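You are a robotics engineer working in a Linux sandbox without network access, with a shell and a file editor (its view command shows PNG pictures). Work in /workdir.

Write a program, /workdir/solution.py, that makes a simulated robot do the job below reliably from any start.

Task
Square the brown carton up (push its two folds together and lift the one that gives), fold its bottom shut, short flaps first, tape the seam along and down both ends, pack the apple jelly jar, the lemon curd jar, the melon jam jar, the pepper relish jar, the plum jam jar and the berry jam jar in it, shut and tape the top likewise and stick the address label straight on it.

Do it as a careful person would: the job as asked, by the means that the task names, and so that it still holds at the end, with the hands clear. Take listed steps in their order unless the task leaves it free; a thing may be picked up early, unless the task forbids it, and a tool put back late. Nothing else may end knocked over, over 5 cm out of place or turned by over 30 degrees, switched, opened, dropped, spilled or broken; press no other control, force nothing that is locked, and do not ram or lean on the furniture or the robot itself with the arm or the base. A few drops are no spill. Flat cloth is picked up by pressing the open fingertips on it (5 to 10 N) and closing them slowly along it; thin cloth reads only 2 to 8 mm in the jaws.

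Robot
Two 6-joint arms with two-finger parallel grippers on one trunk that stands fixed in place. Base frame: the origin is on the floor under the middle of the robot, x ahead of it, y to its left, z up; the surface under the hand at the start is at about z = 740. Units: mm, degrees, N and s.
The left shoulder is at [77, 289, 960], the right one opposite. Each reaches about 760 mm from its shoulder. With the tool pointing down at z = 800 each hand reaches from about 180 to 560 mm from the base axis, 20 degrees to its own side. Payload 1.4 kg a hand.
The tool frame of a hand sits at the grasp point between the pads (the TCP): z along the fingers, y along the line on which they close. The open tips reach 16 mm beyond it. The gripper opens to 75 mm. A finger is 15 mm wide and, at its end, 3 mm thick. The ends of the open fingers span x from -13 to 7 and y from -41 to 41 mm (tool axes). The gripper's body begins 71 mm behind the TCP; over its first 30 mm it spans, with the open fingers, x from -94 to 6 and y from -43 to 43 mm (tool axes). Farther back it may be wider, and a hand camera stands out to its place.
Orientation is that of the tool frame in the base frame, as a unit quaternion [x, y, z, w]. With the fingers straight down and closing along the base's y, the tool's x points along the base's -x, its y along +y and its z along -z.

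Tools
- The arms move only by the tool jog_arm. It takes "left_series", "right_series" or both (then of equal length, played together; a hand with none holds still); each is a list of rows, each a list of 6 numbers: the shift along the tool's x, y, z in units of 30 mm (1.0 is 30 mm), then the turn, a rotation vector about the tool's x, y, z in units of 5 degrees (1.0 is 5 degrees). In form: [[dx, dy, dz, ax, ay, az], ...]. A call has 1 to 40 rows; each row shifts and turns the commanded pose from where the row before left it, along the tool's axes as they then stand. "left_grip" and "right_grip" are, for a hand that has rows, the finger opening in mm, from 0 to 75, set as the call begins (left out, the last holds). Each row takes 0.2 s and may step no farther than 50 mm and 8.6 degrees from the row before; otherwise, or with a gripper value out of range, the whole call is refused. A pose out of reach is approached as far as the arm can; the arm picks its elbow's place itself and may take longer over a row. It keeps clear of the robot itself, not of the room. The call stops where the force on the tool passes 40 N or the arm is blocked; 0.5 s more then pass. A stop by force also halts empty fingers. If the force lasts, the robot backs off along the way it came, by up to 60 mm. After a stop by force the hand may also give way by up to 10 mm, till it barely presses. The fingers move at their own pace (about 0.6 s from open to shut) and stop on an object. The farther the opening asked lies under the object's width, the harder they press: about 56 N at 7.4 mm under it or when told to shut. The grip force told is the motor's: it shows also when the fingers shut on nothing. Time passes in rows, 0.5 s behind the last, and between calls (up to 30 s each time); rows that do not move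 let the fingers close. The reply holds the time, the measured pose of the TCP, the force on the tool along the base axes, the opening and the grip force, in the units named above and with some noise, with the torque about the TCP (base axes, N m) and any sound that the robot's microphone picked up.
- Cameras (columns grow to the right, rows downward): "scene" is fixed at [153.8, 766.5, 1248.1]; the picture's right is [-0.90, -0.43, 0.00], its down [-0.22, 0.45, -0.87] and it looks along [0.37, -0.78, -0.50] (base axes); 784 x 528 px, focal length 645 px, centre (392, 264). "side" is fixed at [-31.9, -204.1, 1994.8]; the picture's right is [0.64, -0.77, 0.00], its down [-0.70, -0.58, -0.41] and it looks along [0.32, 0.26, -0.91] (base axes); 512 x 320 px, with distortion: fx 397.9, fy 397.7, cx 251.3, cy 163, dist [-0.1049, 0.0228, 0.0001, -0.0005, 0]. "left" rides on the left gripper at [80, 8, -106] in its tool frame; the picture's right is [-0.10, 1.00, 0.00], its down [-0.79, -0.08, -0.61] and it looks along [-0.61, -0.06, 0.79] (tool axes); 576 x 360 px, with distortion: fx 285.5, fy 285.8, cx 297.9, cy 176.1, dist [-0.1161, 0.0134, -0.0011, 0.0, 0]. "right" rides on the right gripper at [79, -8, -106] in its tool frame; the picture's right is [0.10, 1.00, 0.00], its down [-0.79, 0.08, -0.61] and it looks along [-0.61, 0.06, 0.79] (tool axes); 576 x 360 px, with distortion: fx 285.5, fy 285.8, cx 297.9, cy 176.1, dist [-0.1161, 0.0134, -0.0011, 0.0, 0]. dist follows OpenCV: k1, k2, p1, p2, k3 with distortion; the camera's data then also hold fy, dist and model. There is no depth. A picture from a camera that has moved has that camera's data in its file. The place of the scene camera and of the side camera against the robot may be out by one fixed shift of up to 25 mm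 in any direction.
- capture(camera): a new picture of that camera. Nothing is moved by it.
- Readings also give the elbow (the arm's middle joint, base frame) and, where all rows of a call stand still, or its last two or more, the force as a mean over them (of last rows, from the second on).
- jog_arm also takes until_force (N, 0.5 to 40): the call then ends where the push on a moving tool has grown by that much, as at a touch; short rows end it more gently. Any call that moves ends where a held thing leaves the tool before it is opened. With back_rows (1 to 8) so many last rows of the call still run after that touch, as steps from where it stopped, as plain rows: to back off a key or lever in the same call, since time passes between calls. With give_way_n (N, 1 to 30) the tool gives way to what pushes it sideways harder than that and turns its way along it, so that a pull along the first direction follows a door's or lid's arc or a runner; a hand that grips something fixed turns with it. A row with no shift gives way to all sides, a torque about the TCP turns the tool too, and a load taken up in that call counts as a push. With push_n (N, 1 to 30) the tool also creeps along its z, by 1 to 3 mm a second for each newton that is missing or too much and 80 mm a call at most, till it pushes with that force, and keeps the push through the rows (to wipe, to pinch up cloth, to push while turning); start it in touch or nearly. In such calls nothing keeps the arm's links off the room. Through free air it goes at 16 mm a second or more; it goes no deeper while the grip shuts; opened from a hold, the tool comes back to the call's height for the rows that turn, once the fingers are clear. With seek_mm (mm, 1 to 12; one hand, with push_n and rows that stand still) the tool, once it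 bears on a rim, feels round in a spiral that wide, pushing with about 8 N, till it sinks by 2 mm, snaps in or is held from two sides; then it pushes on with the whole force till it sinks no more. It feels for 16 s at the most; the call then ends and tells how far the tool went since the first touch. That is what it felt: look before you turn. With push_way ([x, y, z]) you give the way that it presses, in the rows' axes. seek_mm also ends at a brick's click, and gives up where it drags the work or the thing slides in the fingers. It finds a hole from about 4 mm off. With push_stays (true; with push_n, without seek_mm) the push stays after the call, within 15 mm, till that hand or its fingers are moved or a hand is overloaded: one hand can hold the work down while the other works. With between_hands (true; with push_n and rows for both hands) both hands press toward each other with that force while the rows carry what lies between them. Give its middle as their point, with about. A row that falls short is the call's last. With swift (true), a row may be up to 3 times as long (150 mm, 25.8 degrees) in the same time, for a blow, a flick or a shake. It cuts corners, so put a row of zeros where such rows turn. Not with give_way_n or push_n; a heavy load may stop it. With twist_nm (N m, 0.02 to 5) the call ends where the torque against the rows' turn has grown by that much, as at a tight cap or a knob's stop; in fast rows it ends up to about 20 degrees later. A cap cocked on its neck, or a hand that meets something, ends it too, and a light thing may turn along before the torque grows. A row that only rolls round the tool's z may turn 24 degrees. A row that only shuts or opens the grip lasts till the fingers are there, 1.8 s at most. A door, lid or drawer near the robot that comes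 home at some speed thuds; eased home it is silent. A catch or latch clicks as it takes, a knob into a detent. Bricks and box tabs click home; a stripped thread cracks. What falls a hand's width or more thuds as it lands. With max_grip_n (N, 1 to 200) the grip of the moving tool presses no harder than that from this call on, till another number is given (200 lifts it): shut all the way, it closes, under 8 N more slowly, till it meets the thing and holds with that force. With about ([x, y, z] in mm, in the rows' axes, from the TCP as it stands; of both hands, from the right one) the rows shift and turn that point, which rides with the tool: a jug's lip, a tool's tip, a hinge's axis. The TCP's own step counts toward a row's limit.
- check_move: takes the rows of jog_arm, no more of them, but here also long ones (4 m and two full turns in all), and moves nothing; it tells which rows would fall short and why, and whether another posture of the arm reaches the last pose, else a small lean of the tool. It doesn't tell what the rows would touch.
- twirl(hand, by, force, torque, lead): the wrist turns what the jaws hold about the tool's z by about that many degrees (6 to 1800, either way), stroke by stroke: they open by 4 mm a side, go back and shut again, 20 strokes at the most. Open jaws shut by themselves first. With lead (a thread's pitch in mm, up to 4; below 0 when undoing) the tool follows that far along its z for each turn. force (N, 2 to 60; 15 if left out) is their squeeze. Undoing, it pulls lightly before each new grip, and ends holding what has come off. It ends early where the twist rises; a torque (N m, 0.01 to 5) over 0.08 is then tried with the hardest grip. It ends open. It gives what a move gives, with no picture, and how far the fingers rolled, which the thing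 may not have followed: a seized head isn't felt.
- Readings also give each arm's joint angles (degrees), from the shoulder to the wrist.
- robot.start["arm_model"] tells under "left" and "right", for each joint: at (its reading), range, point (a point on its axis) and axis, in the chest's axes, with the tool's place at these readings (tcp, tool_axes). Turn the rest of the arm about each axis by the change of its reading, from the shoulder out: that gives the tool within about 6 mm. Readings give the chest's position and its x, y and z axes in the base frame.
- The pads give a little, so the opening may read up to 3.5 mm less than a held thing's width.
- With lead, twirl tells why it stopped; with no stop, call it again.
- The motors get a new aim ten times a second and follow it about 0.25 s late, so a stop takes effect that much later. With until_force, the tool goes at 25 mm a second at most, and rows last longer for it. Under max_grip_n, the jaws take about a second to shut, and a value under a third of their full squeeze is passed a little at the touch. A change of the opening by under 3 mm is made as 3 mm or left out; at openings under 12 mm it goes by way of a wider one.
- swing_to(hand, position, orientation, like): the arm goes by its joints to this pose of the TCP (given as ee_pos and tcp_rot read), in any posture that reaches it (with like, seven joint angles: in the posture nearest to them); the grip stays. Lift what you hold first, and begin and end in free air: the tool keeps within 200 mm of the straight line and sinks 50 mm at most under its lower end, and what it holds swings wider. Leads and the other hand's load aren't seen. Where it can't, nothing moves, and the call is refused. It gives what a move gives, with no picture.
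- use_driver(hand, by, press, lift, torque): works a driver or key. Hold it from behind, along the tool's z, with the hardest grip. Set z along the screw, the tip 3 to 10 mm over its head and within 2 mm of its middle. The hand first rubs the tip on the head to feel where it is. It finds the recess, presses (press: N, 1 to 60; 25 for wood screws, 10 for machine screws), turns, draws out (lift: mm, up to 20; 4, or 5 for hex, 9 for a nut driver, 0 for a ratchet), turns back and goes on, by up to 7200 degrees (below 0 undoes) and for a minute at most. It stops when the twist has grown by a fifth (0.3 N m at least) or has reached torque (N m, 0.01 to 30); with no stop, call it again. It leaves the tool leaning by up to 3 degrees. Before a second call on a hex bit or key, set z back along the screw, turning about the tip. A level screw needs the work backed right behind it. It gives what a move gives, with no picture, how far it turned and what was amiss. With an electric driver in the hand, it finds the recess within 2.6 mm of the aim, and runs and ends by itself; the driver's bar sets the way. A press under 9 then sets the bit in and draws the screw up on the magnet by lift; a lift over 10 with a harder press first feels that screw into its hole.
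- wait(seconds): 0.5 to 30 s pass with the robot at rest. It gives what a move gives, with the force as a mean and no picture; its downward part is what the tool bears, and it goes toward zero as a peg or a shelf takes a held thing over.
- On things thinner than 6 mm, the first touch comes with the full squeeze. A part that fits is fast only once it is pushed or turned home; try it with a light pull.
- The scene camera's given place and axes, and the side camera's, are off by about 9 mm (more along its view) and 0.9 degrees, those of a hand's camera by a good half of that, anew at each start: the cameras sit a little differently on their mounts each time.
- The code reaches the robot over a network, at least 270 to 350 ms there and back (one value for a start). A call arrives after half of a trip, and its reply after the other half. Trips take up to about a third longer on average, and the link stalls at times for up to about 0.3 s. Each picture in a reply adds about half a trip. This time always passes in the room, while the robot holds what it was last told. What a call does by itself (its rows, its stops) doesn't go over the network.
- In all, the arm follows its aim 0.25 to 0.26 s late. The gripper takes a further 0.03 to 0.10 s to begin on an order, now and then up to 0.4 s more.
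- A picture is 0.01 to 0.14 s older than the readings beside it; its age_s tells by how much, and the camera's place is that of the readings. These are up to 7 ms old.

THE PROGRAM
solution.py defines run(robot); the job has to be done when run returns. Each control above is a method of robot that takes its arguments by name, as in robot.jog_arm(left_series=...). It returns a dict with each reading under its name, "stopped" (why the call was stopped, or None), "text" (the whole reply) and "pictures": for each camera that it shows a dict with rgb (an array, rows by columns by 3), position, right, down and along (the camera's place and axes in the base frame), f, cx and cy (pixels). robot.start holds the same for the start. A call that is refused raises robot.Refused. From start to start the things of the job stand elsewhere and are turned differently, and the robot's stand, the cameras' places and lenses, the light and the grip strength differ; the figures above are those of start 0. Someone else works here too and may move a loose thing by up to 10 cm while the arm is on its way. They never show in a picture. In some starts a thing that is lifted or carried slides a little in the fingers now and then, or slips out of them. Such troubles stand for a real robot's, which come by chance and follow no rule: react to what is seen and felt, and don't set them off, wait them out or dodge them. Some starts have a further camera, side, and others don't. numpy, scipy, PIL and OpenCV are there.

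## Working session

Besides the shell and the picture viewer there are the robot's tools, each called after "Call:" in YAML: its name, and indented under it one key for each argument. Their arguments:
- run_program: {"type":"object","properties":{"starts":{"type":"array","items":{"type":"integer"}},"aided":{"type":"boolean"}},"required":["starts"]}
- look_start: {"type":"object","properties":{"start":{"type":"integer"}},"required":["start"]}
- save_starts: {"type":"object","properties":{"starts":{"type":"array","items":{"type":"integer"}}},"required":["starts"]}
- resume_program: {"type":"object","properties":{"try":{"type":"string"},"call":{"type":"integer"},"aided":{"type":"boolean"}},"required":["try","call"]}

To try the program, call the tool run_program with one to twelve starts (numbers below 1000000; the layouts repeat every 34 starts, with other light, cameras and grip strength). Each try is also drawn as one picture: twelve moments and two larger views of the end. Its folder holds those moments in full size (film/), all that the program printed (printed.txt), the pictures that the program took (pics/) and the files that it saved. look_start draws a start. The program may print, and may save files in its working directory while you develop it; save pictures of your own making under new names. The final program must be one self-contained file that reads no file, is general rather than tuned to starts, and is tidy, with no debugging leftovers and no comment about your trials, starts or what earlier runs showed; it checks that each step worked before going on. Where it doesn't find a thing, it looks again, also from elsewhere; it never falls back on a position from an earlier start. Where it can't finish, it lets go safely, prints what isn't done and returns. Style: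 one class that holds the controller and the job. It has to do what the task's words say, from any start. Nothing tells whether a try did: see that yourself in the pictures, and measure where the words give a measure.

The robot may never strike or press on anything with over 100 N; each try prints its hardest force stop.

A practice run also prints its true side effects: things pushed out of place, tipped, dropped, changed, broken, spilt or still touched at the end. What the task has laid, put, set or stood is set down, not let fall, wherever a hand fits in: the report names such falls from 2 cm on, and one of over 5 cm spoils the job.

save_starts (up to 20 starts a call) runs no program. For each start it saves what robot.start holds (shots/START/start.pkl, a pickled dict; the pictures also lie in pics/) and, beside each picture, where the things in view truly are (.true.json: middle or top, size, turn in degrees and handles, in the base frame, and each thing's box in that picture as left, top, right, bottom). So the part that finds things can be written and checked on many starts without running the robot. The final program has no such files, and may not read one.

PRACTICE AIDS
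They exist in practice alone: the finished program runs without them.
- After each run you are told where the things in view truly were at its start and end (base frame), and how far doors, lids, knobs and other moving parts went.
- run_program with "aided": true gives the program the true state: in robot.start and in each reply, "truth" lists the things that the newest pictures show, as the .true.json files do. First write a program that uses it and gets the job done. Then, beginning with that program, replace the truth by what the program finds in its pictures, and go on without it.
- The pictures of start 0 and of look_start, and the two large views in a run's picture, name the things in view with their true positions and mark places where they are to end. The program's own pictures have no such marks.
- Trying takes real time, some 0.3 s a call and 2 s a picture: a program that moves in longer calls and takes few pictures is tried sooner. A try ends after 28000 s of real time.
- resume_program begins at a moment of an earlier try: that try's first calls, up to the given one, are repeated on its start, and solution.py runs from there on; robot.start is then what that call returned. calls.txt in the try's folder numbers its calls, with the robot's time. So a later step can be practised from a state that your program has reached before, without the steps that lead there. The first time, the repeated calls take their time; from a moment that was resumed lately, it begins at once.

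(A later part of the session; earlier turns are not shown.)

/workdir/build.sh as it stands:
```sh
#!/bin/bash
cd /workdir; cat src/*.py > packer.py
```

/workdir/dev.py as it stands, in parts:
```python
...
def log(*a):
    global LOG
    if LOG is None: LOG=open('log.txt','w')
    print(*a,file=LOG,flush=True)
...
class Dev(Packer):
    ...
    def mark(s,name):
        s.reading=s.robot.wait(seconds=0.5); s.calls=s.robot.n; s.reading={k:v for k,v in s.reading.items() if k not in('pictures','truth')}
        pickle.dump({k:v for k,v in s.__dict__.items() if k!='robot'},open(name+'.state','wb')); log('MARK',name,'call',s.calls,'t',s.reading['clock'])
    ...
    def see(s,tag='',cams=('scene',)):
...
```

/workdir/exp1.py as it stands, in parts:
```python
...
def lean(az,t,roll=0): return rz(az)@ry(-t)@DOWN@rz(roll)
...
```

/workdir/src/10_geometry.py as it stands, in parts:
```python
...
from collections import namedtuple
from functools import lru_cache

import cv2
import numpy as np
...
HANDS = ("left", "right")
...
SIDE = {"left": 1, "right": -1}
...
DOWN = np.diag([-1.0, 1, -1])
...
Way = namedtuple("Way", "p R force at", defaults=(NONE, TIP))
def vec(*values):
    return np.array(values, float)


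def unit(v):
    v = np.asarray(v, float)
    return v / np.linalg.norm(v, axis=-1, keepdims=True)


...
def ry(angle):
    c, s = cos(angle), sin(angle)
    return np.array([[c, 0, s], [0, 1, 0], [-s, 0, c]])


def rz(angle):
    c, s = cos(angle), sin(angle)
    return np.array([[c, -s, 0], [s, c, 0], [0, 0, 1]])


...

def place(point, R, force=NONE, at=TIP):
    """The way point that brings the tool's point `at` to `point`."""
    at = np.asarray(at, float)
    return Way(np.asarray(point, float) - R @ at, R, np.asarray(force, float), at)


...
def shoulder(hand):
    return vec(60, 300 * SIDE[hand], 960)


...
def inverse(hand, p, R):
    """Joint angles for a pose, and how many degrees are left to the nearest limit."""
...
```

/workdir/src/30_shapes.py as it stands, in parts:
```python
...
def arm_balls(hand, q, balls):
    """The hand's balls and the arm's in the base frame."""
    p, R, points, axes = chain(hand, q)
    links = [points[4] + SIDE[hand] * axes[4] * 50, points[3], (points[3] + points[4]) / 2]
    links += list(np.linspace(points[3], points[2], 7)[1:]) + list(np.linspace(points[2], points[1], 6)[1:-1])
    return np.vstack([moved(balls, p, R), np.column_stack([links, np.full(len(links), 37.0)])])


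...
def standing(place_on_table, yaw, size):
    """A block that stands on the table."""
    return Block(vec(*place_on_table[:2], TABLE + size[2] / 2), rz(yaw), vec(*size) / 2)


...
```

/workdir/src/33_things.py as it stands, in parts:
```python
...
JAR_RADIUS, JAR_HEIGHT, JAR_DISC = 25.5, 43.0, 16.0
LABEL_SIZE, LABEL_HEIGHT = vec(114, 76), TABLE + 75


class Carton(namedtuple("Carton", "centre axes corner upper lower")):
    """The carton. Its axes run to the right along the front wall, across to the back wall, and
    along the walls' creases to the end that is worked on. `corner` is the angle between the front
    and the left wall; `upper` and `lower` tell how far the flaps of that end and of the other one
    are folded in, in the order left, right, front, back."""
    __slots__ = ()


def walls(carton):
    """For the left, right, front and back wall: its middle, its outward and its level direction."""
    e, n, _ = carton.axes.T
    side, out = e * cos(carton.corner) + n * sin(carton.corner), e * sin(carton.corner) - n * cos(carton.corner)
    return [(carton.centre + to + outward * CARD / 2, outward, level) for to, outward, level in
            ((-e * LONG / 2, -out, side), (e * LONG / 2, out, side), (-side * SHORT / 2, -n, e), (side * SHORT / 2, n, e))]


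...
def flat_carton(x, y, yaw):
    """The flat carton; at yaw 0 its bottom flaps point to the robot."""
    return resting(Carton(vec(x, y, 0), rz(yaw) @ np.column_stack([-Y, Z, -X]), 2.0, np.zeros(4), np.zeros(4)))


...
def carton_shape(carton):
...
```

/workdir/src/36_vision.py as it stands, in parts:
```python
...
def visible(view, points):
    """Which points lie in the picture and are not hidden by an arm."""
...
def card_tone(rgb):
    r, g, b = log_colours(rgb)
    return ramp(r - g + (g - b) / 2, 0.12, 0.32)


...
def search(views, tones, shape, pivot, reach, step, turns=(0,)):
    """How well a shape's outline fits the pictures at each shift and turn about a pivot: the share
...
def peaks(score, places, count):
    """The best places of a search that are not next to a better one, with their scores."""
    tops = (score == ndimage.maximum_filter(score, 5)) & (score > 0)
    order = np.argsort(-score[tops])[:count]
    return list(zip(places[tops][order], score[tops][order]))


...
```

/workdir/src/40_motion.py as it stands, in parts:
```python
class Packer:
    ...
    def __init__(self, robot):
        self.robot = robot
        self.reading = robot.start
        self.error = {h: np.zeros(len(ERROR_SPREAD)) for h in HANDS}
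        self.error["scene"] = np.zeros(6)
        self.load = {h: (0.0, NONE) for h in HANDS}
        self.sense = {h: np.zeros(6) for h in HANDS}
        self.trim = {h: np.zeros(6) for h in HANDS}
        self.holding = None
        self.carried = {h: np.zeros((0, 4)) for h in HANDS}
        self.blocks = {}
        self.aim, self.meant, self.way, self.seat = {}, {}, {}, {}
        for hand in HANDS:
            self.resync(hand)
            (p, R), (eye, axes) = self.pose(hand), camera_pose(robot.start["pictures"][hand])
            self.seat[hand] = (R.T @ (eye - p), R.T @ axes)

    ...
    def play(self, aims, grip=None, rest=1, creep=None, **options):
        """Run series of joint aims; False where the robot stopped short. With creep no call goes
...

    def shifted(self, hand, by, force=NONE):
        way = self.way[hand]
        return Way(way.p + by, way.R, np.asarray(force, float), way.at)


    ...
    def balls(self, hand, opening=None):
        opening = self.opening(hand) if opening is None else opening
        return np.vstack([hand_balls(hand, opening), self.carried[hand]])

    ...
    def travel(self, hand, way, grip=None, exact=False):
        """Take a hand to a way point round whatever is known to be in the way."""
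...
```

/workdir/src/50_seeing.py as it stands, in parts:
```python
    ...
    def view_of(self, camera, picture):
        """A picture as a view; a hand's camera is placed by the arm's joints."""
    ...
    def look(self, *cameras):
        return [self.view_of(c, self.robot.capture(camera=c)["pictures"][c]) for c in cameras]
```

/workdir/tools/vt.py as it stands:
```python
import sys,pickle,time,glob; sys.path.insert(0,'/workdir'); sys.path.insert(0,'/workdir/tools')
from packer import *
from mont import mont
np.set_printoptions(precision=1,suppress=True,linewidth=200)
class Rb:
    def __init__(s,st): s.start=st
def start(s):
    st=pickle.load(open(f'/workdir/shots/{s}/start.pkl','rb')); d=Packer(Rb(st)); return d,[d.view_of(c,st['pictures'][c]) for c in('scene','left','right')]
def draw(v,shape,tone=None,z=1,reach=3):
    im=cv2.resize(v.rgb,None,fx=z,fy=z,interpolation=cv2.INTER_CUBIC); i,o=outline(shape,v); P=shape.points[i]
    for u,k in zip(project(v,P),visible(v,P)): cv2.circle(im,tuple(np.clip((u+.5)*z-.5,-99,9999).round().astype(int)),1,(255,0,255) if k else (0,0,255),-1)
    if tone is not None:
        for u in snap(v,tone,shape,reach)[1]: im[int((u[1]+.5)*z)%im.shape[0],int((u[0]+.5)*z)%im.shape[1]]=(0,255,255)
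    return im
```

View /workdir/tmp/m.png

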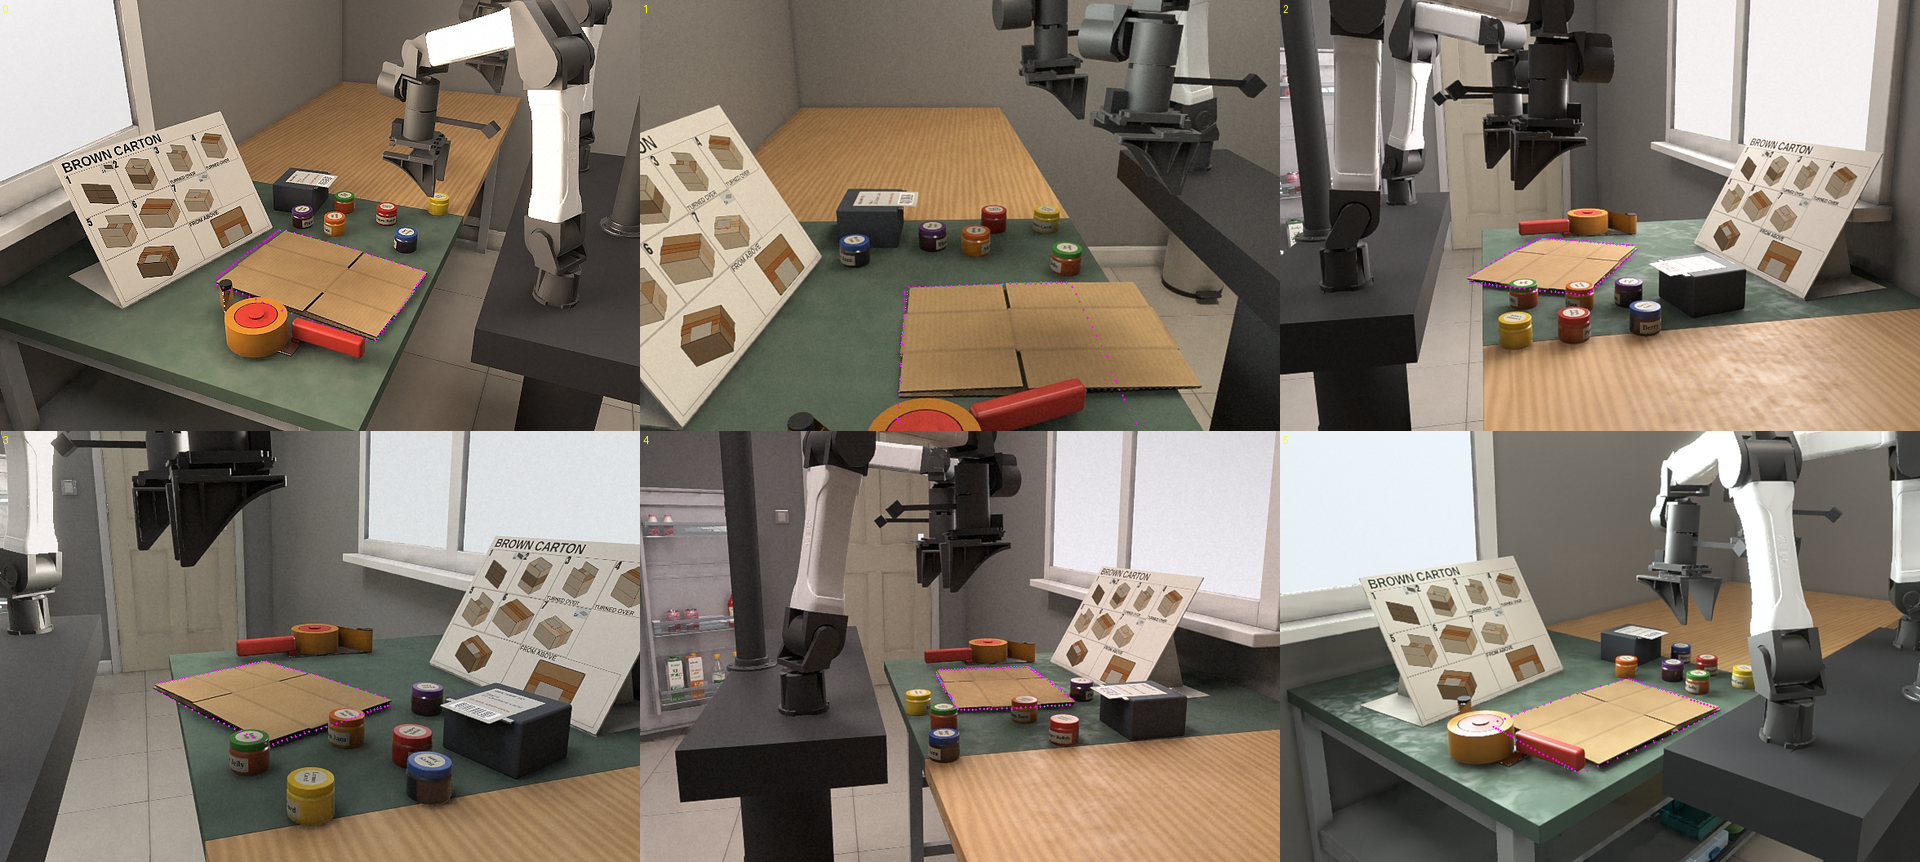

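```bash
cd /workdir; cat exp1.py; cat tools/cal3.py | head -80; cat tools/mont.py
```

```text
from dev import *
L,R=HANDS
def tl(h,t,x=380): return rx(-SIDE[h]*t)@ry(-np.interp(x,[400,520],[0,25]))@DOWN
def feel(d,hands,force,tries=3):
    """press with force, re-anchoring on the measured point"""
    for i in range(tries):
        ws={}
        for h in hands:
            w=d.way[h]; f=np.array(force[h],float); u=unit(f); p=w.p+w.R@w.at
            ws[h]=[place(p+u*((d.point(h,w.at)-p)@u),w.R,f,w.at)]
        d.move(ws)
    return {h:d.point(h,d.way[h].at) for h in hands}
def opencarton(d,x,yA):
    y={L:yA,R:yA-360}; O={h:tl(h,18,x) for h in HANDS}
    d.swing({h:place([x,y[h]+SIDE[h]*14,815],O[h]) for h in HANDS},grip={L:0,R:0})
    d.move({h:[place([x,y[h]+SIDE[h]*14,755],O[h])] for h in HANDS},step=12); d.settle(L,R)
    d.move({h:[place([x,y[h]+SIDE[h]*14,740],O[h],[0,0,-3])] for h in HANDS},step=5)
    P=feel(d,HANDS,{h:[0,0,-3] for h in HANDS},2)
    for h in HANDS: d.error[h][BASE][2]+=740-P[h][2]; log(d.error[h][BASE])
    d.move({h:[place([x,y[h]+SIDE[h]*14,744],O[h]),place([x,y[h]+SIDE[h]*2,743],O[h],[0,-SIDE[h]*4,0])] for h in HANDS},step=4)
    P=feel(d,HANDS,{h:[0,-SIDE[h]*5,0] for h in HANDS},1); y0={h:P[h][1] for h in HANDS}; log(y0)
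    def at(th,F):
        s=np.interp(th,[55,90],[0,70]); t=np.interp(th,[60,90],[18,34]); up=np.interp(th,[45,58],[0,12])
        return {L:[place([x,y0[L]-s-up*cos(th)/max(sin(th),.5),743+up],tl(L,t,x),[0,-F,0])],R:[place([x,y0[R]-s+150*(1-cos(th)),743+148*sin(th)-np.interp(th,[50,90],[0,14])],tl(R,np.interp(th,[50,90],[18,28]),x),[0,F,0])]}
    for F,th in ((11.5,0),(11.5,10),(10,20),(6,35),(4,50),(3,58),(3,70),(3,80),(3,94)): d.move(at(th,F),step=5); th>15 and d.see(th)
    w=d.way[R]; p=w.p+w.R@TIP
    d.move({R:[place(p+[0,-45,-5],w.R),place(p+[0,-110,-25],w.R),place(p+[0,-150,-25],w.R),place(p+[0,-150,60],w.R)],L:[d.shifted(L,[0,0,0]),d.shifted(L,[0,0,0]),d.shifted(L,[0,30,10]),d.shifted(L,[0,60,80])]},step=5); d.see('free')
def jarR(h,P,tilt,roll=0):
    v=P-shoulder(h); return rz(atan(v[1],v[0]))@ry(-tilt)@DOWN@rz(roll)
def movejar(d,h,P,Q,tilt,roll=0):
    P=vec(*P[:2],764); Q=vec(*Q[:2],766); O=jarR(h,P,tilt,roll); O2=jarR(h,Q,tilt,roll); at=vec(-3,0,4)
    d.swing({h:place(P+Z*80,O,at=at)},grip={h:75}); d.go(h,place(P+Z*45,O,at=at),exact=True); d.go(h,place(P,O,at=at),step=10)
    log('jar',d.grip(h,40),d.reading[h+'_grasp_force']); d.holding=h; f0=np.array(d.reading[h+'_ft_force'])
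    d.load[h]=(1.2,at); d.go(h,place(P+Z*80,O,at=at)); log(f0,d.reading[h+'_ft_force'],d.pose(h)[0]-d.way[h].p)
    d.swing({h:place(Q+Z*80,O2,at=at)}); d.go(h,place(Q+Z*15,O2,at=at)); d.load[h]=(0,at); d.go(h,place(Q-Z*3,O2,at=at),step=5); d.holding=None
    d.grip(h,75); d.go(h,place(Q+Z*80,O2,at=at))
def lean(az,t,roll=0): return rz(az)@ry(-t)@DOWN@rz(roll)
def force(d,h):
    "force at the tool point from the servo lag"
    q=d.joints(h); tau=(d.aim[h]-q-FRICTION*d.sense[h])/GIVE; at=d.way[h].at
    J=np.array([torques(h,q,f,at) for f in np.eye(3)]).T; W=GIVE/FRICTION
    return np.linalg.lstsq(J*W[:,None],tau*W,rcond=None)[0]
def aimed(az,t,x):
    "tool z tilted t toward az, tool x as near as may be to x"
    z=rz(az)@ry(-t)@(-Z); return frame(z,cross(z,x))
def boxof(d):
    o,F,th=tube(d.T); e,n,a=F.T; s=cos(th)*e+sin(th)*n
    return o+105*e+75*s,e,n,a
CORE=vec(-3,0,13)
def flapway(c,out,a,half,h,phi,O,r=62,side=NONE,F=0,off=0):
    "tip on the outer face of the flap hinged at c+out*half+a*h"
    u=a*cos(phi)-out*sin(phi); w=-out*cos(phi)-a*sin(phi)
    return place(c+out*half+a*h+side+u*r-w*(9+off),O,w*F,at=CORE)
def gunway(d,h,p,az,lam,F=NONE): return place(p,gunR(az,lam)@d.gunR.T,F,d.roller)
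def gunlog(d,h,c,e,n,a):
    p,O=d.pose(h); t=d.T.get('red tape gun'); r=d.point(h,d.roller)-c; s=f'      roller {np.array([-r@e,r@n,r@a])} F {force(d,h)}'
    if t and t['fresh']:
        q,G=gun_true(d.T,O@d.gunR); r=q-c; s+=f' true {np.array([-r@e,r@n,r@a])} lam {atan(G[:,0]@e,-G[:,0]@a):.0f} side {G[:,0]@n*57:.0f} op {d.opening(h)}'
    log(s)
def gunfix(d,h):
    "aided: take the true grasp"
    d.cap('scene'); p,O=d.pose(h); q,G=gun_true(d.T,O@d.gunR); w=d.way[h]; d.roller=O.T@(q-p); d.gunR=O.T@G; d.way[h]=w._replace(at=d.roller)
def lean_on(d,h,way,tries=1,step=4):
    "go to a way point and take the depth along its force from where the hand is"
    d.go(h,way,step=step)
    for _ in range(tries):
        u=unit(way.force); dep=(d.point(h,way.at)-way.p-way.R@way.at)@u; way=way._replace(p=way.p+u*dep); d.go(h,way,step=step)
    return way
def sq(h,P,e,beta,al=12,F=0,off=0):
    n=cross(Z,e); u=-Z*cos(beta)+n*sin(beta); i=e*SIDE[h]; z=i*cos(al)+u*sin(al); x=-i*sin(al)+u*cos(al)
    return place(P-i*(109+off),np.column_stack([x,cross(z,x),z]),i*F,at=vec(-8,0,16))
JAT=vec(-3,0,0)
def pickjar(d,h,P,t,others,z=777):
    best=None
    for az in range(-180,180,10):
        O=lean(az,t); w=place(vec(*P[:2],z),O,at=JAT); m=min(margin(h,[w,place(vec(*P[:2],z+60),O,at=JAT)]),20)
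        g=min([gap(moved(hand_balls(h,75),w.p,O),np.array([[o[0],o[1],762,30]])) for o in others]+[20])
        sc=min(m,g)-abs(wrap(az-60))/100
        if best is None or sc>best[0]: best=(sc,az,O)
    sc,az,O=best; log('pick',P,t,az,round(sc)); P=vec(*P[:2],z)
    d.travel(h,place(P+Z*50,O,at=JAT),grip=75,exact=True); d.go(h,place(P,O,at=JAT),step=10,exact=True)
    log('jar',d.grip(h,40)); d.holding=h; d.load[h]=(2.5,JAT); d.carried[h]=np.array([[*(JAT+O.T@Z*-16),33]]); d.go(h,place(P+Z*70,O,at=JAT))

def world(d,top=252/2+53.5,but=()):
    d.blocks={'feeder':standing((576,-159),-90,(120,118,80)),'leaflet':standing((760,150),0,(220,440,270)),'gun':standing((400,452),0,(320,130,62))}
    for k,t in d.T.items():
        if 'jar' in k and k not in but: d.blocks[k]=standing(t['centre'],0,(50,50,44))
    c,e,n,a=boxof(d); d.blocks['box']=standing(c,atan(e[1],e[0]),(220,160,top))
def flat(az,p,side=1):
    "fingers closing in the vertical plane; camera to the left (side=1)"
    z=rz(az)@ry(p)@X; x=rz(az)@Y*side; return np.column_stack([x,cross(z,x),z])

def pickjar2(d,h,key,t,z=772):
    P=np.array(d.T[key]['centre']); best=None; cl=d.clearance(h,75,but=[key])
    for az in range(-180,180,10):
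        O=lean(az,t); ws=[place(vec(*P[:2],zz),O,at=JAT) for zz in (z,z+70)]; m=min(margin(h,ws),20)
        if m<3: continue
        g=min(min(cl(inverse(h,w.p,w.R)[0]) for w in ws),20); sc=min(m,g)-abs(wrap(az-60))/100
        if best is None or sc>best[0]: best=(sc,az,O)
    sc,az,O=best; log('pick',P,t,az,round(sc)); P=vec(*P[:2],z)
    d.travel(h,place(P+Z*50,O,at=JAT),grip=75,exact=True); d.go(h,place(P,O,at=JAT),step=10,exact=True)
    log('jar',d.grip(h,40)); d.holding=h; d.load[h]=(2.5,JAT); d.carried[h]=np.array([[*(JAT+O.T@Z*-12),33]]); d.go(h,place(P+Z*70,O,at=JAT))
from cal2 import *
import cal2
st=pickle.load(open('shots/0/start.pkl','rb')); MOUNT={}
for h in SIDE:
    c=Cam(st['pictures'][h]); p=np.array(st[h+'_ee_pos']); R=Rq(st[h+'_tcp_rot']); MOUNT[h]=(R.T@(c.p-p),R.T@c.R); print(h,MOUNT[h][0],MOUNT[h][1].round(4).tolist())
for s in (1,2,3,9):
    st=pickle.load(open(f'shots/{s}/start.pkl','rb'))
    for h in SIDE:
        c=Cam(st['pictures'][h]); p=np.array(st[h+'_ee_pos']); R=Rq(st[h+'_tcp_rot']); print(s,h,R.T@(c.p-p),rv(MOUNT[h][1].T@R.T@c.R),c.f,c.c,c.k[:2])
for i,e in enumerate(D):
    h=e['h']; m=MOUNT[h]; R=e['c'].R@m[1].T; p=e['c'].p-R@m[0]; q=ik(h,p,R)[0]
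    if i<5: print(q-e['q'], e['pic']['age_s'])
    e['q']=q; e['m']=m
    cm=e['cmd'][h] if isinstance(e['cmd'],dict) else e['cmd']; e['s']=np.clip((ik(h,*cm)[0]-e['q'])/[.35,.9,1,1,.65,.6]*2,-1,1)
base=np.r_[[2]*6,[6]*3,[.7]*3,np.zeros(24)]
def w(**k):
    s=base.copy()
    if 'f' in k: s[12:18]=[0,.2,.2,1,1,0]
    if 'b' in k: s[18:24]=.3
    if 'o' in k: s[30:36]=[5,5,5,.5,.5,.5]
    return s
if __name__=='__main__':
  for s in (0,1):
    for h in SIDE:
        E=[e for i,e in enumerate(D) if i//28==s and e['h']==h]
        for nm,sg in (('off',w()),('flex',w(f=1)),('fl+back',w(f=1,b=1)),('all',w(f=1,b=1,o=1))):
            x,m,r=fit(E,sg); print(s,h,nm,round(m,2),round(r,2),x[:6],x[6:12],x[13:17],x[18:24] if x[18] else '',x[30:] if x[30] else '')
import sys
from PIL import Image, ImageDraw
def mont(files,out,cols=3,w=None,labels=None):
    ims=[Image.open(f).convert('RGB') if isinstance(f,str) else Image.fromarray(f) for f in files]
    if w is None: w=max(i.width for i in ims)
    ims=[i.resize((w,int(i.height*w/i.width)),Image.LANCZOS) for i in ims]
    h=max(i.height for i in ims); rows=(len(ims)+cols-1)//cols
    M=Image.new('RGB',(w*cols,h*rows))
    for k,i in enumerate(ims):
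        M.paste(i,((k%cols)*w,(k//cols)*h))
        lab=labels[k] if labels else (files[k][-28:] if isinstance(files[k],str) else str(k))
        ImageDraw.Draw(M).text(((k%cols)*w+3,(k//cols)*h+3),lab,fill=(255,255,0))
    M.save(out)
if __name__=='__main__':
    mont(sys.argv[4:],sys.argv[1],int(sys.argv[2]),int(sys.argv[3]))
```

```bash
cd /workdir; python - <<'E'
import re
p='src/10_geometry.py'; s=open(p).read()
s=s.replace('''def place(point, R''','''def lean(azimuth, tilt, roll=0):
    """The axes of a tool that points down, tilted toward an azimuth, with its camera behind it."""
    return rz(azimuth) @ ry(-tilt) @ DOWN @ rz(roll)


def place(point, R''')
s=s.replace("from functools import lru_cache\n","from functools import lru_cache\nfrom itertools import product\n")
open(p,'w').write(s)
p='src/33_things.py'; s=open(p).read()
a=s.index('class Carton(');b=s.index('def walls')
s=s[:a]+'''# The carton's axes run to the right along the front wall, across to the back wall, and along the
# walls' creases to the end that is worked on. `corner` is the angle between the front and the left
# wall; `upper` and `lower` tell how far the flaps of that end and of the other one are folded in.
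Carton = namedtuple("Carton", "centre axes corner upper lower")
LEFT, RIGHT, FRONT, BACK = range(4)


'''+s[b:]
s=s.replace("TABLE + 75\n\n\n# The carton","TABLE + 75\n\n# The carton")
open(p,'w').write(s)
E
cat >> src/50_seeing.py <<'E'

    def viewpoints(self, hand, target, distances):
        """Free way points from which a hand's camera sees a target past the fingers, with their postures."""
        seat, seat_axes = self.seat[hand]
        sight, clearance = seat_axes @ unit(vec(0, -0.2, 1)), self.clearance(hand)
        for azimuth, tilt, roll, distance in product(range(-180, 180, 20), (0.01, 15, 30, 45), range(-180, 180, 30), distances):
            R = lean(azimuth, tilt, roll)
            way = Way(target - R @ (seat + sight * distance), R)
            if (R @ sight)[2] < -0.65:
                q, margin = inverse(hand, way.p, R)
                if margin > 8 and clearance(q) > CLEAR:
                    yield way, q

    def park(self, hand, grip=None):
        self.travel(hand, self.parking[hand], grip=grip)

    def choose_parking(self, scene):
        """Places for idle hands from which they hide little of the table from the scene camera."""
        spots = vec(*product(range(300, 601, 50), range(-200, 301, 50), (760, 860)))
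        for hand in HANDS:
            ways = [Way(shoulder(hand) + rz(azimuth * SIDE[hand]) @ vec(out, 0, up), lean(azimuth * SIDE[hand], tilt))
                    for azimuth in (10, 30, 50, 75) for out, up, tilt in ((260, 30, 0), (300, 110, 25), (320, 220, 55))]
            seen = [visible(scene._replace(arms=arm_balls(hand, inverse(hand, *way[:2])[0], self.balls(hand))), spots).mean()
                    for way in ways]
            self.parking[hand] = ways[np.argmax(seen + np.linspace(0.05, 0, len(ways)))]

    def tour(self, hand, target, count):
        """Pictures of a target from postures that differ as much as may be."""
        ways, postures = zip(*self.viewpoints(hand, target, (300, 370)))
        postures = np.array(postures) * (1.5, 1.5, 1.5, 1, 1, 0.5)
        chosen = [np.linalg.norm(postures - postures.mean(0), axis=1).argmin()]
        while len(chosen) < count:
            chosen.append(np.linalg.norm(postures[:, None] - postures[chosen], axis=2).min(1).argmax())
        views, last = [], chosen[0]
        while chosen:
            last = chosen.pop(np.linalg.norm(postures[chosen] - postures[last], axis=1).argmin())
            self.travel(hand, ways[last], grip=75)
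            self.rest(hand)
            views += self.look(hand)
        self.park(hand)
        return views
E
python - <<'E'
p='/workdir/src/40_motion.py'; s=open(p).read()
s=s.replace("self.blocks = {}\n","self.blocks, self.parking = {}, {}\n")
s=s.replace('''    def shifted(''','''    def rest(self, hand):
        self.play({hand: [self.aim[hand]]}, rest=1)

    def shifted(''')
open(p,'w').write(s)
E
./build.sh; sed -i 's/^def lean(az,t,roll=0).*$//' exp1.py
cat > solution.py <<'E'
import sys; sys.path.insert(0,'/workdir')
from exp1 import *
@safe
def run(robot):
    d=Dev(robot); T0=robot.start.get('truth')
    V=[d.view_of(c,robot.start['pictures'][c]) for c in('scene','left','right')]
    d.blocks={'things':standing((500,100),0,(660,1200,95)),'leaflet':standing((800,100),0,(320,1200,290))}
    d.choose_parking(V[0]); log(d.parking)
    v=V[0]; tone=card_tone(v.rgb); c=flat_carton(450,130,0)
    sc,pl=search([v],[tone],carton_shape(c),c.centre,(220,240),20,np.arange(-90,90,7.5)); tg=c.centre+(*peaks(sc,pl,1)[0][0][:2],0); log(tg)
    d.park('right'); d.park('left'); V+=d.look('scene')
    for h in HANDS:
        V+=d.tour(h,tg+(0,-60*(h=='right'),0),9); log(h,d.reading['clock'],d.robot.n)
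    V+=d.look('scene'); d.see('end',('scene',))
    pickle.dump(dict(V=V,T0=T0,T=d.T,seat=d.seat),open('survey.pkl','wb'))
    d.mark('surveyed')
E
cat > tmp/v2.py <<'E'
import sys; sys.path.insert(0,'/workdir/tools')
from vt import *
for s in (0,5,6,10,27):
    d,V=start(s); d.blocks={'things':standing((500,100),0,(660,1200,95)),'leaflet':standing((800,100),0,(320,1200,290))}
    d.choose_parking(V[0]); print(s,V[0].p,[ (d.parking[h].p, round(inverse(h,*d.parking[h][:2])[1])) for h in HANDS])
    for h in HANDS: d.way[h]=d.parking[h]
    for tg in ((336,100,750),(560,200,750)):
      for h in HANDS:
        t0=time.time(); W=list(d.viewpoints(h,vec(*tg),(300,370))); Q=np.array([q for w,q in W]); print('  ',h,len(W),Q.min(0),Q.max(0),round(time.time()-t0,1))
E
python tmp/v2.py
```

```text
0 [ 153.8  766.5 1248.1] [(array([ 375.1,  355.6, 1180. ]), 32), (array([ 316.1, -345.1,  990. ]), 10)]
   left 496 [ -16.7  -57.2   78.9   23.    45.  -109.9] [ 83.8  40.4 160.3  79.8 134.7 109.7] 0.9
   right 159 [  21.5  -15.8   49.5    1.9   45.1 -109.7] [ 83.1  51.8 149.6  79.1 134.6 109.3] 0.5
   left 147 [ -20.8  -10.7   44.6    0.4   45.2 -109.6] [ 42.4  61.1 146.3  79.9 134.5 109.1] 0.3
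   right 12 [ 30.2  29.8  41.2   6.9  57.3 -93.6] [ 63.6  58.8  98.3  55.4 129.3 106.1] 0.2
5 [ 503.4  856.3 1185. ] [(array([316.1, 345.1, 990. ]), 10), (array([ 316.1, -345.1,  990. ]), 10)]
   left 496 [ -16.7  -57.3   78.9   23.    45.  -110. ] [ 83.8  40.4 160.3  79.8 134.7 109.8] 0.6
   right 159 [  21.5  -15.8   48.8    2.1   45.  -109.8] [ 82.9  52.  149.6  79.3 134.6 109.6] 0.6
   left 147 [ -20.7  -10.7   44.8    0.3   45.2 -109.6] [ 42.4  61.  146.3  79.8 134.5 109.2] 0.4
   right 12 [ 30.4  29.9  41.3   7.1  57.4 -93.7] [ 63.5  58.6  98.   55.4 129.2 106.3] 0.3
6 [ 592.7  750.  1169.2] [(array([316.1, 345.1, 990. ]), 10), (array([ 316.1, -345.1,  990. ]), 10)]
   left 497 [ -16.7  -57.1   79.    23.    45.  -109.9] [ 84.7  40.4 160.3  79.7 134.7 109.7] 0.7
   right 159 [  21.6  -15.8   49.4    1.9   45.  -109.8] [ 83.   51.8 149.7  79.1 134.6 109.4] 0.5
   left 147 [ -20.8  -10.6   44.6    0.3   45.2 -109.6] [ 42.3  61.1 146.2  79.8 134.5 109.1] 0.6
   right 12 [ 30.3  29.8  41.5   7.   57.4 -93.7] [ 63.6  58.6  98.3  55.3 129.3 106.2] 0.3
10 [  243.2 -1130.1  1119.9] [(array([316.1, 345.1, 990. ]), 10), (array([ 316.1, -345.1,  990. ]), 10)]
   left 496 [ -16.5  -57.6   78.5   23.    45.  -110. ] [ 84.1  40.7 160.5  79.9 134.7 109.6] 0.8
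   right 159 [  21.5  -15.8   48.8    2.1   45.  -109.8] [ 83.   52.1 149.5  79.4 134.6 109.5] 0.4
   left 144 [ -20.7  -10.8   45.2    0.2   45.2 -109.6] [ 42.5  60.7 146.6  79.2 134.5 109.1] 0.4
   right 12 [ 30.3  29.9  40.8   7.2  57.4 -93.7] [ 63.5  58.9  98.   55.6 129.3 106.3] 0.4
27 [-206.7 1002.  1175.6] [(array([ 375.1,  355.6, 1180. ]), 32), (array([ 316.1, -345.1,  990. ]), 10)]
   left 490 [ -16.4  -57.6   78.7   22.9   45.  -109.7] [ 83.8  40.6 160.5  79.8 134.7 109.7] 0.9
   right 159 [  21.5  -15.7   49.     1.9   45.  -109.8] [ 82.9  52.  149.5  79.2 134.6 109.5] 0.4
   left 147 [ -20.6  -10.7   45.4    0.1   45.2 -109.7] [ 42.5  60.7 146.6  79.9 134.5 109.1] 0.5
   right 12 [ 30.4  30.   41.1   7.1  57.4 -93.7] [ 63.5  58.8  97.9  55.4 129.2 106.3] 0.5
```

```bash
cd /workdir; sed -i 's/target, (300, 370)))/target, (290, 360, 440)))/' src/50_seeing.py; ./build.sh
```

```text
(no output)
```

Call:
run_program:
  starts: [0,3,5,6,8,9,10,13,14,19,23,27]
  aided: true

```text
start 0: the program ran to its end; ended at 170 s after 65 calls; force stops 0; side effects: none; picture: runs/082_start0/film.png
truly, at the start (base frame, mm): brown carton middle [380.0, 230.0, 742.0], turned -90.0 degrees; apple jelly jar middle [265.0, -85.0, 761.0], turned -99.0 degrees; brown carton inside top [335.0, 230.0, 818.0], turned -90.0 degrees; lemon curd jar middle [234.0, -181.0, 761.0], turned -174.0 degrees; melon jam jar middle [347.0, -85.0, 761.0], turned -81.0 degrees; pepper relish jar middle [356.0, -225.0, 761.0], turned -9.0 degrees; plum jam jar middle [450.0, -66.0, 761.0], turned -143.0 degrees; berry jam jar middle [552.0, 11.0, 761.0], turned 52.0 degrees; address label middle [550.0, -160.0, 815.0], turned -90.0 degrees; brown carton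 back bottom flap middle [291.0, 80.0, 751.0], turned to 0.0 degrees (shut 90.0, open 0.0); brown carton back wall middle [380.0, 80.0, 751.0], turned to 178.0 degrees (shut 90.0, open 0.0); brown carton right bottom flap middle [295.0, 50.0, 744.0], turned to -0.0 degrees (shut 90.0, open 0.0); brown carton right wall middle [380.0, 50.0, 744.0], turned to 2.0 degrees (shut 90.0, open 0.0); brown carton front bottom flap middle [291.0, 230.0, 742.0], turned to 0.0 degrees (shut 90.0, open 0.0); brown carton back top flap middle [469.0, 80.0, 751.0], turned to 0.0 degrees (shut 90.0, open 0.0); brown carton left bottom flap middle [295.0, 260.0, 748.0], turned to 0.0 degrees (shut 90.0, open 0.0)
truly, at the end (base frame, mm): brown carton middle [380.0, 230.0, 742.0], turned -90.0 degrees; apple jelly jar middle [265.0, -85.0, 761.0], turned -99.0 degrees; brown carton inside top [335.0, 230.0, 818.0], turned -90.0 degrees; lemon curd jar middle [234.0, -181.0, 761.0], turned -174.0 degrees; melon jam jar middle [347.0, -85.0, 761.0], turned -81.0 degrees; pepper relish jar middle [356.0, -225.0, 761.0], turned -9.0 degrees; plum jam jar middle [450.0, -66.0, 761.0], turned -143.0 degrees; berry jam jar middle [552.0, 11.0, 761.0], turned 52.0 degrees; address label middle [550.0, -160.0, 815.0], turned -90.0 degrees; label feeder middle [576.0, -160.0, 777.0], turned -90.0 degrees; red tape gun middle [404.0, 452.0, 769.0], turned 5.0 degrees; brown carton left wall middle [380.0, 260.0, 748.0], turned to 2.0 degrees (shut 90.0, open 0.0)
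truly, parts that move: brown carton back bottom flap turns from 90 (shut) to 0 (open) degrees: 0 at the start, 0 to 0 on the way, 0 at the end; brown carton back wall turns from 90 (shut) to 0 (open) degrees: 178 at the start, 178 to 178 on the way, 178 at the end; brown carton right bottom flap turns from 90 (shut) to 0 (open) degrees: -0 at the start, -0 to -0 on the way, -0 at the end; brown carton right wall turns from 90 (shut) to 0 (open) degrees: 2 at the start, 2 to 2 on the way, 2 at the end; brown carton front bottom flap turns from 90 (shut) to 0 (open) degrees: 0 at the start, 0 to 0 on the way, 0 at the end; brown carton back top flap turns from 90 (shut) to 0 (open) degrees: 0 at the start, 0 to 0 on the way, 0 at the end; brown carton left bottom flap turns from 90 (shut) to 0 (open) degrees: 0 at the start, 0 to 0 on the way, 0 at the end; brown carton left wall turns from 90 (shut) to 0 (open) degrees: 2 at the start, 2 to 2 on the way, 2 at the end

start 3: the program ran to its end; ended at 151 s after 63 calls; force stops 0; side effects: none; picture: runs/082_start3/film.png
truly, at the start (base frame, mm): brown carton middle [420.0, 238.0, 742.0], turned -7.0 degrees; apple jelly jar middle [576.0, -96.0, 761.0], turned -23.0 degrees; brown carton inside top [415.0, 194.0, 818.0], turned -7.0 degrees; lemon curd jar middle [354.0, -177.0, 761.0], turned 51.0 degrees; melon jam jar middle [554.0, 24.0, 761.0], turned 117.0 degrees; pepper relish jar middle [457.0, -72.0, 761.0], turned -170.0 degrees; plum jam jar middle [640.0, 19.0, 761.0], turned -88.0 degrees; berry jam jar middle [377.0, 37.0, 761.0], turned 74.0 degrees; address label middle [664.0, -91.0, 815.0], turned -86.0 degrees; brown carton left bottom flap middle [381.0, 157.0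, 748.0], turned to 0.0 degrees (shut 90.0, open 0.0); brown carton front bottom flap middle [410.0, 150.0, 742.0], turned to 0.0 degrees (shut 90.0, open 0.0); brown carton left wall middle [391.0, 242.0, 748.0], turned to 2.0 degrees (shut 90.0, open 0.0); brown carton left top flap middle [400.0, 326.0, 748.0], turned to 0.0 degrees (shut 90.0, open 0.0); brown carton front top flap middle [431.0, 326.0, 742.0], turned to 0.0 degrees (shut 90.0, open 0.0); brown carton back bottom flap middle [559.0, 133.0, 751.0], turned to 0.0 degrees (shut 90.0, open 0.0); brown carton back wall middle [569.0, 221.0, 751.0], turned to 178.0 degrees (shut 90.0, open 0.0)
truly, at the end (base frame, mm): brown carton middle [420.0, 238.0, 742.0], turned -7.0 degrees; apple jelly jar middle [576.0, -96.0, 761.0], turned -23.0 degrees; brown carton inside top [415.0, 194.0, 818.0], turned -7.0 degrees; lemon curd jar middle [354.0, -177.0, 761.0], turned 51.0 degrees; melon jam jar middle [554.0, 24.0, 761.0], turned 117.0 degrees; pepper relish jar middle [457.0, -72.0, 761.0], turned -170.0 degrees; plum jam jar middle [640.0, 19.0, 761.0], turned -88.0 degrees; berry jam jar middle [377.0, 37.0, 761.0], turned 74.0 degrees; address label middle [664.0, -91.0, 815.0], turned -86.0 degrees; brown carton left top flap middle [400.0, 326.0, 748.0], turned to 0.0 degrees (shut 90.0, open 0.0)
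truly, parts that move: brown carton left bottom flap turns from 90 (shut) to 0 (open) degrees: 0 at the start, 0 to 0 on the way, 0 at the end; brown carton front bottom flap turns from 90 (shut) to 0 (open) degrees: 0 at the start, 0 to 0 on the way, 0 at the end; brown carton left wall turns from 90 (shut) to 0 (open) degrees: 2 at the start, 2 to 2 on the way, 2 at the end; brown carton left top flap turns from 90 (shut) to 0 (open) degrees: 0 at the start, 0 to 0 on the way, 0 at the end; brown carton front top flap turns from 90 (shut) to 0 (open) degrees: 0 at the start, 0 to 0 on the way, 0 at the end; brown carton back bottom flap turns from 90 (shut) to 0 (open) degrees: 0 at the start, 0 to 0 on the way, 0 at the end; brown carton back wall turns from 90 (shut) to 0 (open) degrees: 178 at the start, 178 to 178 on the way, 178 at the end; brown carton back top flap turns from 90 (shut) to 0 (open) degrees: 0 at the start, 0 to 0 on the way, 0 at the end

start 5: the program ran to its end; ended at 152 s after 64 calls; force stops 0; side effects: none; picture: runs/082_start5/film.png
truly, at the start (base frame, mm): brown carton middle [534.0, 266.0, 742.0], turned -99.0 degrees; apple jelly jar middle [388.0, -75.0, 761.0], turned -36.0 degrees; brown carton inside top [490.0, 273.0, 818.0], turned -99.0 degrees; lemon curd jar middle [426.0, -164.0, 761.0], turned 91.0 degrees; melon jam jar middle [480.0, -14.0, 761.0], turned -79.0 degrees; pepper relish jar middle [534.0, -122.0, 761.0], turned 102.0 degrees; plum jam jar middle [736.0, 111.0, 761.0], turned 127.0 degrees; berry jam jar middle [576.0, -31.0, 761.0], turned 14.0 degrees; address label middle [662.0, -61.0, 815.0], turned -93.0 degrees; brown carton back bottom flap middle [422.0,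 132.0, 751.0], turned to 0.0 degrees (shut 90.0, open 0.0); brown carton front bottom flap middle [447.0, 280.0, 742.0], turned to 0.0 degrees (shut 90.0, open 0.0); brown carton right bottom flap middle [421.0, 102.0, 744.0], turned to -0.0 degrees (shut 90.0, open 0.0); brown carton left bottom flap middle [456.0, 309.0, 748.0], turned to 0.0 degrees (shut 90.0, open 0.0); brown carton back wall middle [510.0, 118.0, 751.0], turned to 178.0 degrees (shut 90.0, open 0.0); brown carton right wall middle [505.0, 88.0, 744.0], turned to 2.0 degrees (shut 90.0, open 0.0); brown carton left wall middle [539.0, 296.0, 748.0], turned to 2.0 degrees (shut 90.0, open 0.0)
truly, at the end (base frame, mm): brown carton middle [534.0, 266.0, 742.0], turned -99.0 degrees; apple jelly jar middle [388.0, -75.0, 761.0], turned -36.0 degrees; brown carton inside top [490.0, 273.0, 818.0], turned -99.0 degrees; lemon curd jar middle [426.0, -164.0, 761.0], turned 91.0 degrees; melon jam jar middle [480.0, -14.0, 761.0], turned -79.0 degrees; pepper relish jar middle [534.0, -122.0, 761.0], turned 102.0 degrees; plum jam jar middle [736.0, 111.0, 761.0], turned 127.0 degrees; berry jam jar middle [576.0, -31.0, 761.0], turned 14.0 degrees; address label middle [662.0, -61.0, 815.0], turned -93.0 degrees; brown carton left bottom flap middle [456.0, 309.0, 748.0], turned to 0.0 degrees (shut 90.0, open 0.0); brown carton front bottom flap middle [447.0, 280.0, 742.0], turned to 0.0 degrees (shut 90.0, open 0.0); brown carton left wall middle [539.0, 296.0, 748.0], turned to 2.0 degrees (shut 90.0, open 0.0); brown carton back bottom flap middle [422.0, 132.0, 751.0], turned to 0.0 degrees (shut 90.0, open 0.0); brown carton right bottom flap middle [421.0, 102.0, 744.0], turned to -0.0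 degrees (shut 90.0, open 0.0); brown carton back wall middle [510.0, 118.0, 751.0], turned to 178.0 degrees (shut 90.0, open 0.0); brown carton left top flap middle [623.0, 282.0, 748.0], turned to 0.0 degrees (shut 90.0, open 0.0)
truly, parts that move: brown carton back bottom flap turns from 90 (shut) to 0 (open) degrees: 0 at the start, 0 to 0 on the way, 0 at the end; brown carton front bottom flap turns from 90 (shut) to 0 (open) degrees: 0 at the start, 0 to 0 on the way, 0 at the end; brown carton right bottom flap turns from 90 (shut) to 0 (open) degrees: -0 at the start, -0 to -0 on the way, -0 at the end; brown carton left bottom flap turns from 90 (shut) to 0 (open) degrees: 0 at the start, 0 to 0 on the way, 0 at the end; brown carton back wall turns from 90 (shut) to 0 (open) degrees: 178 at the start, 178 to 178 on the way, 178 at the end; brown carton right wall turns from 90 (shut) to 0 (open) degrees: 2 at the start, 2 to 2 on the way, 2 at the end; brown carton left wall turns from 90 (shut) to 0 (open) degrees: 2 at the start, 2 to 2 on the way, 2 at the end; brown carton left top flap turns from 90 (shut) to 0 (open) degrees: 0 at the start, 0 to 0 on the way, 0 at the end

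start 6: the program ran to its end; ended at 149 s after 64 calls; force stops 0; side effects: none; picture: runs/082_start6/film.png
truly, at the start (base frame, mm): brown carton middle [516.0, 95.0, 742.0], turned 179.0 degrees; apple jelly jar middle [354.0, -93.0, 761.0], turned 80.0 degrees; brown carton inside top [517.0, 140.0, 818.0], turned 179.0 degrees; lemon curd jar middle [352.0, -270.0, 761.0], turned 134.0 degrees; melon jam jar middle [500.0, -171.0, 761.0], turned -93.0 degrees; pepper relish jar middle [456.0, -274.0, 761.0], turned 7.0 degrees; plum jam jar middle [578.0, -195.0, 761.0], turned -97.0 degrees; berry jam jar middle [712.0, -138.0, 761.0], turned 117.0 degrees; address label middle [662.0, -253.0, 815.0], turned -93.0 degrees; brown carton right top flap middle [334.0, 15.0, 744.0], turned to -0.0 degrees (shut 90.0, open 0.0); brown carton right wall middle [336.0, 100.0, 744.0], turned to 2.0 degrees (shut 90.0, open 0.0); brown carton back top flap middle [364.0, 10.0, 751.0], turned to 0.0 degrees (shut 90.0, open 0.0); brown carton back wall middle [366.0, 99.0, 751.0], turned to 178.0 degrees (shut 90.0, open 0.0); brown carton right bottom flap middle [338.0, 184.0, 744.0], turned to -0.0 degrees (shut 90.0, open 0.0); brown carton back bottom flap middle [369.0, 188.0, 751.0], turned to 0.0 degrees (shut 90.0, open 0.0); brown carton front top flap middle [514.0, 6.0, 742.0], turned to 0.0 degrees (shut 90.0, open 0.0)
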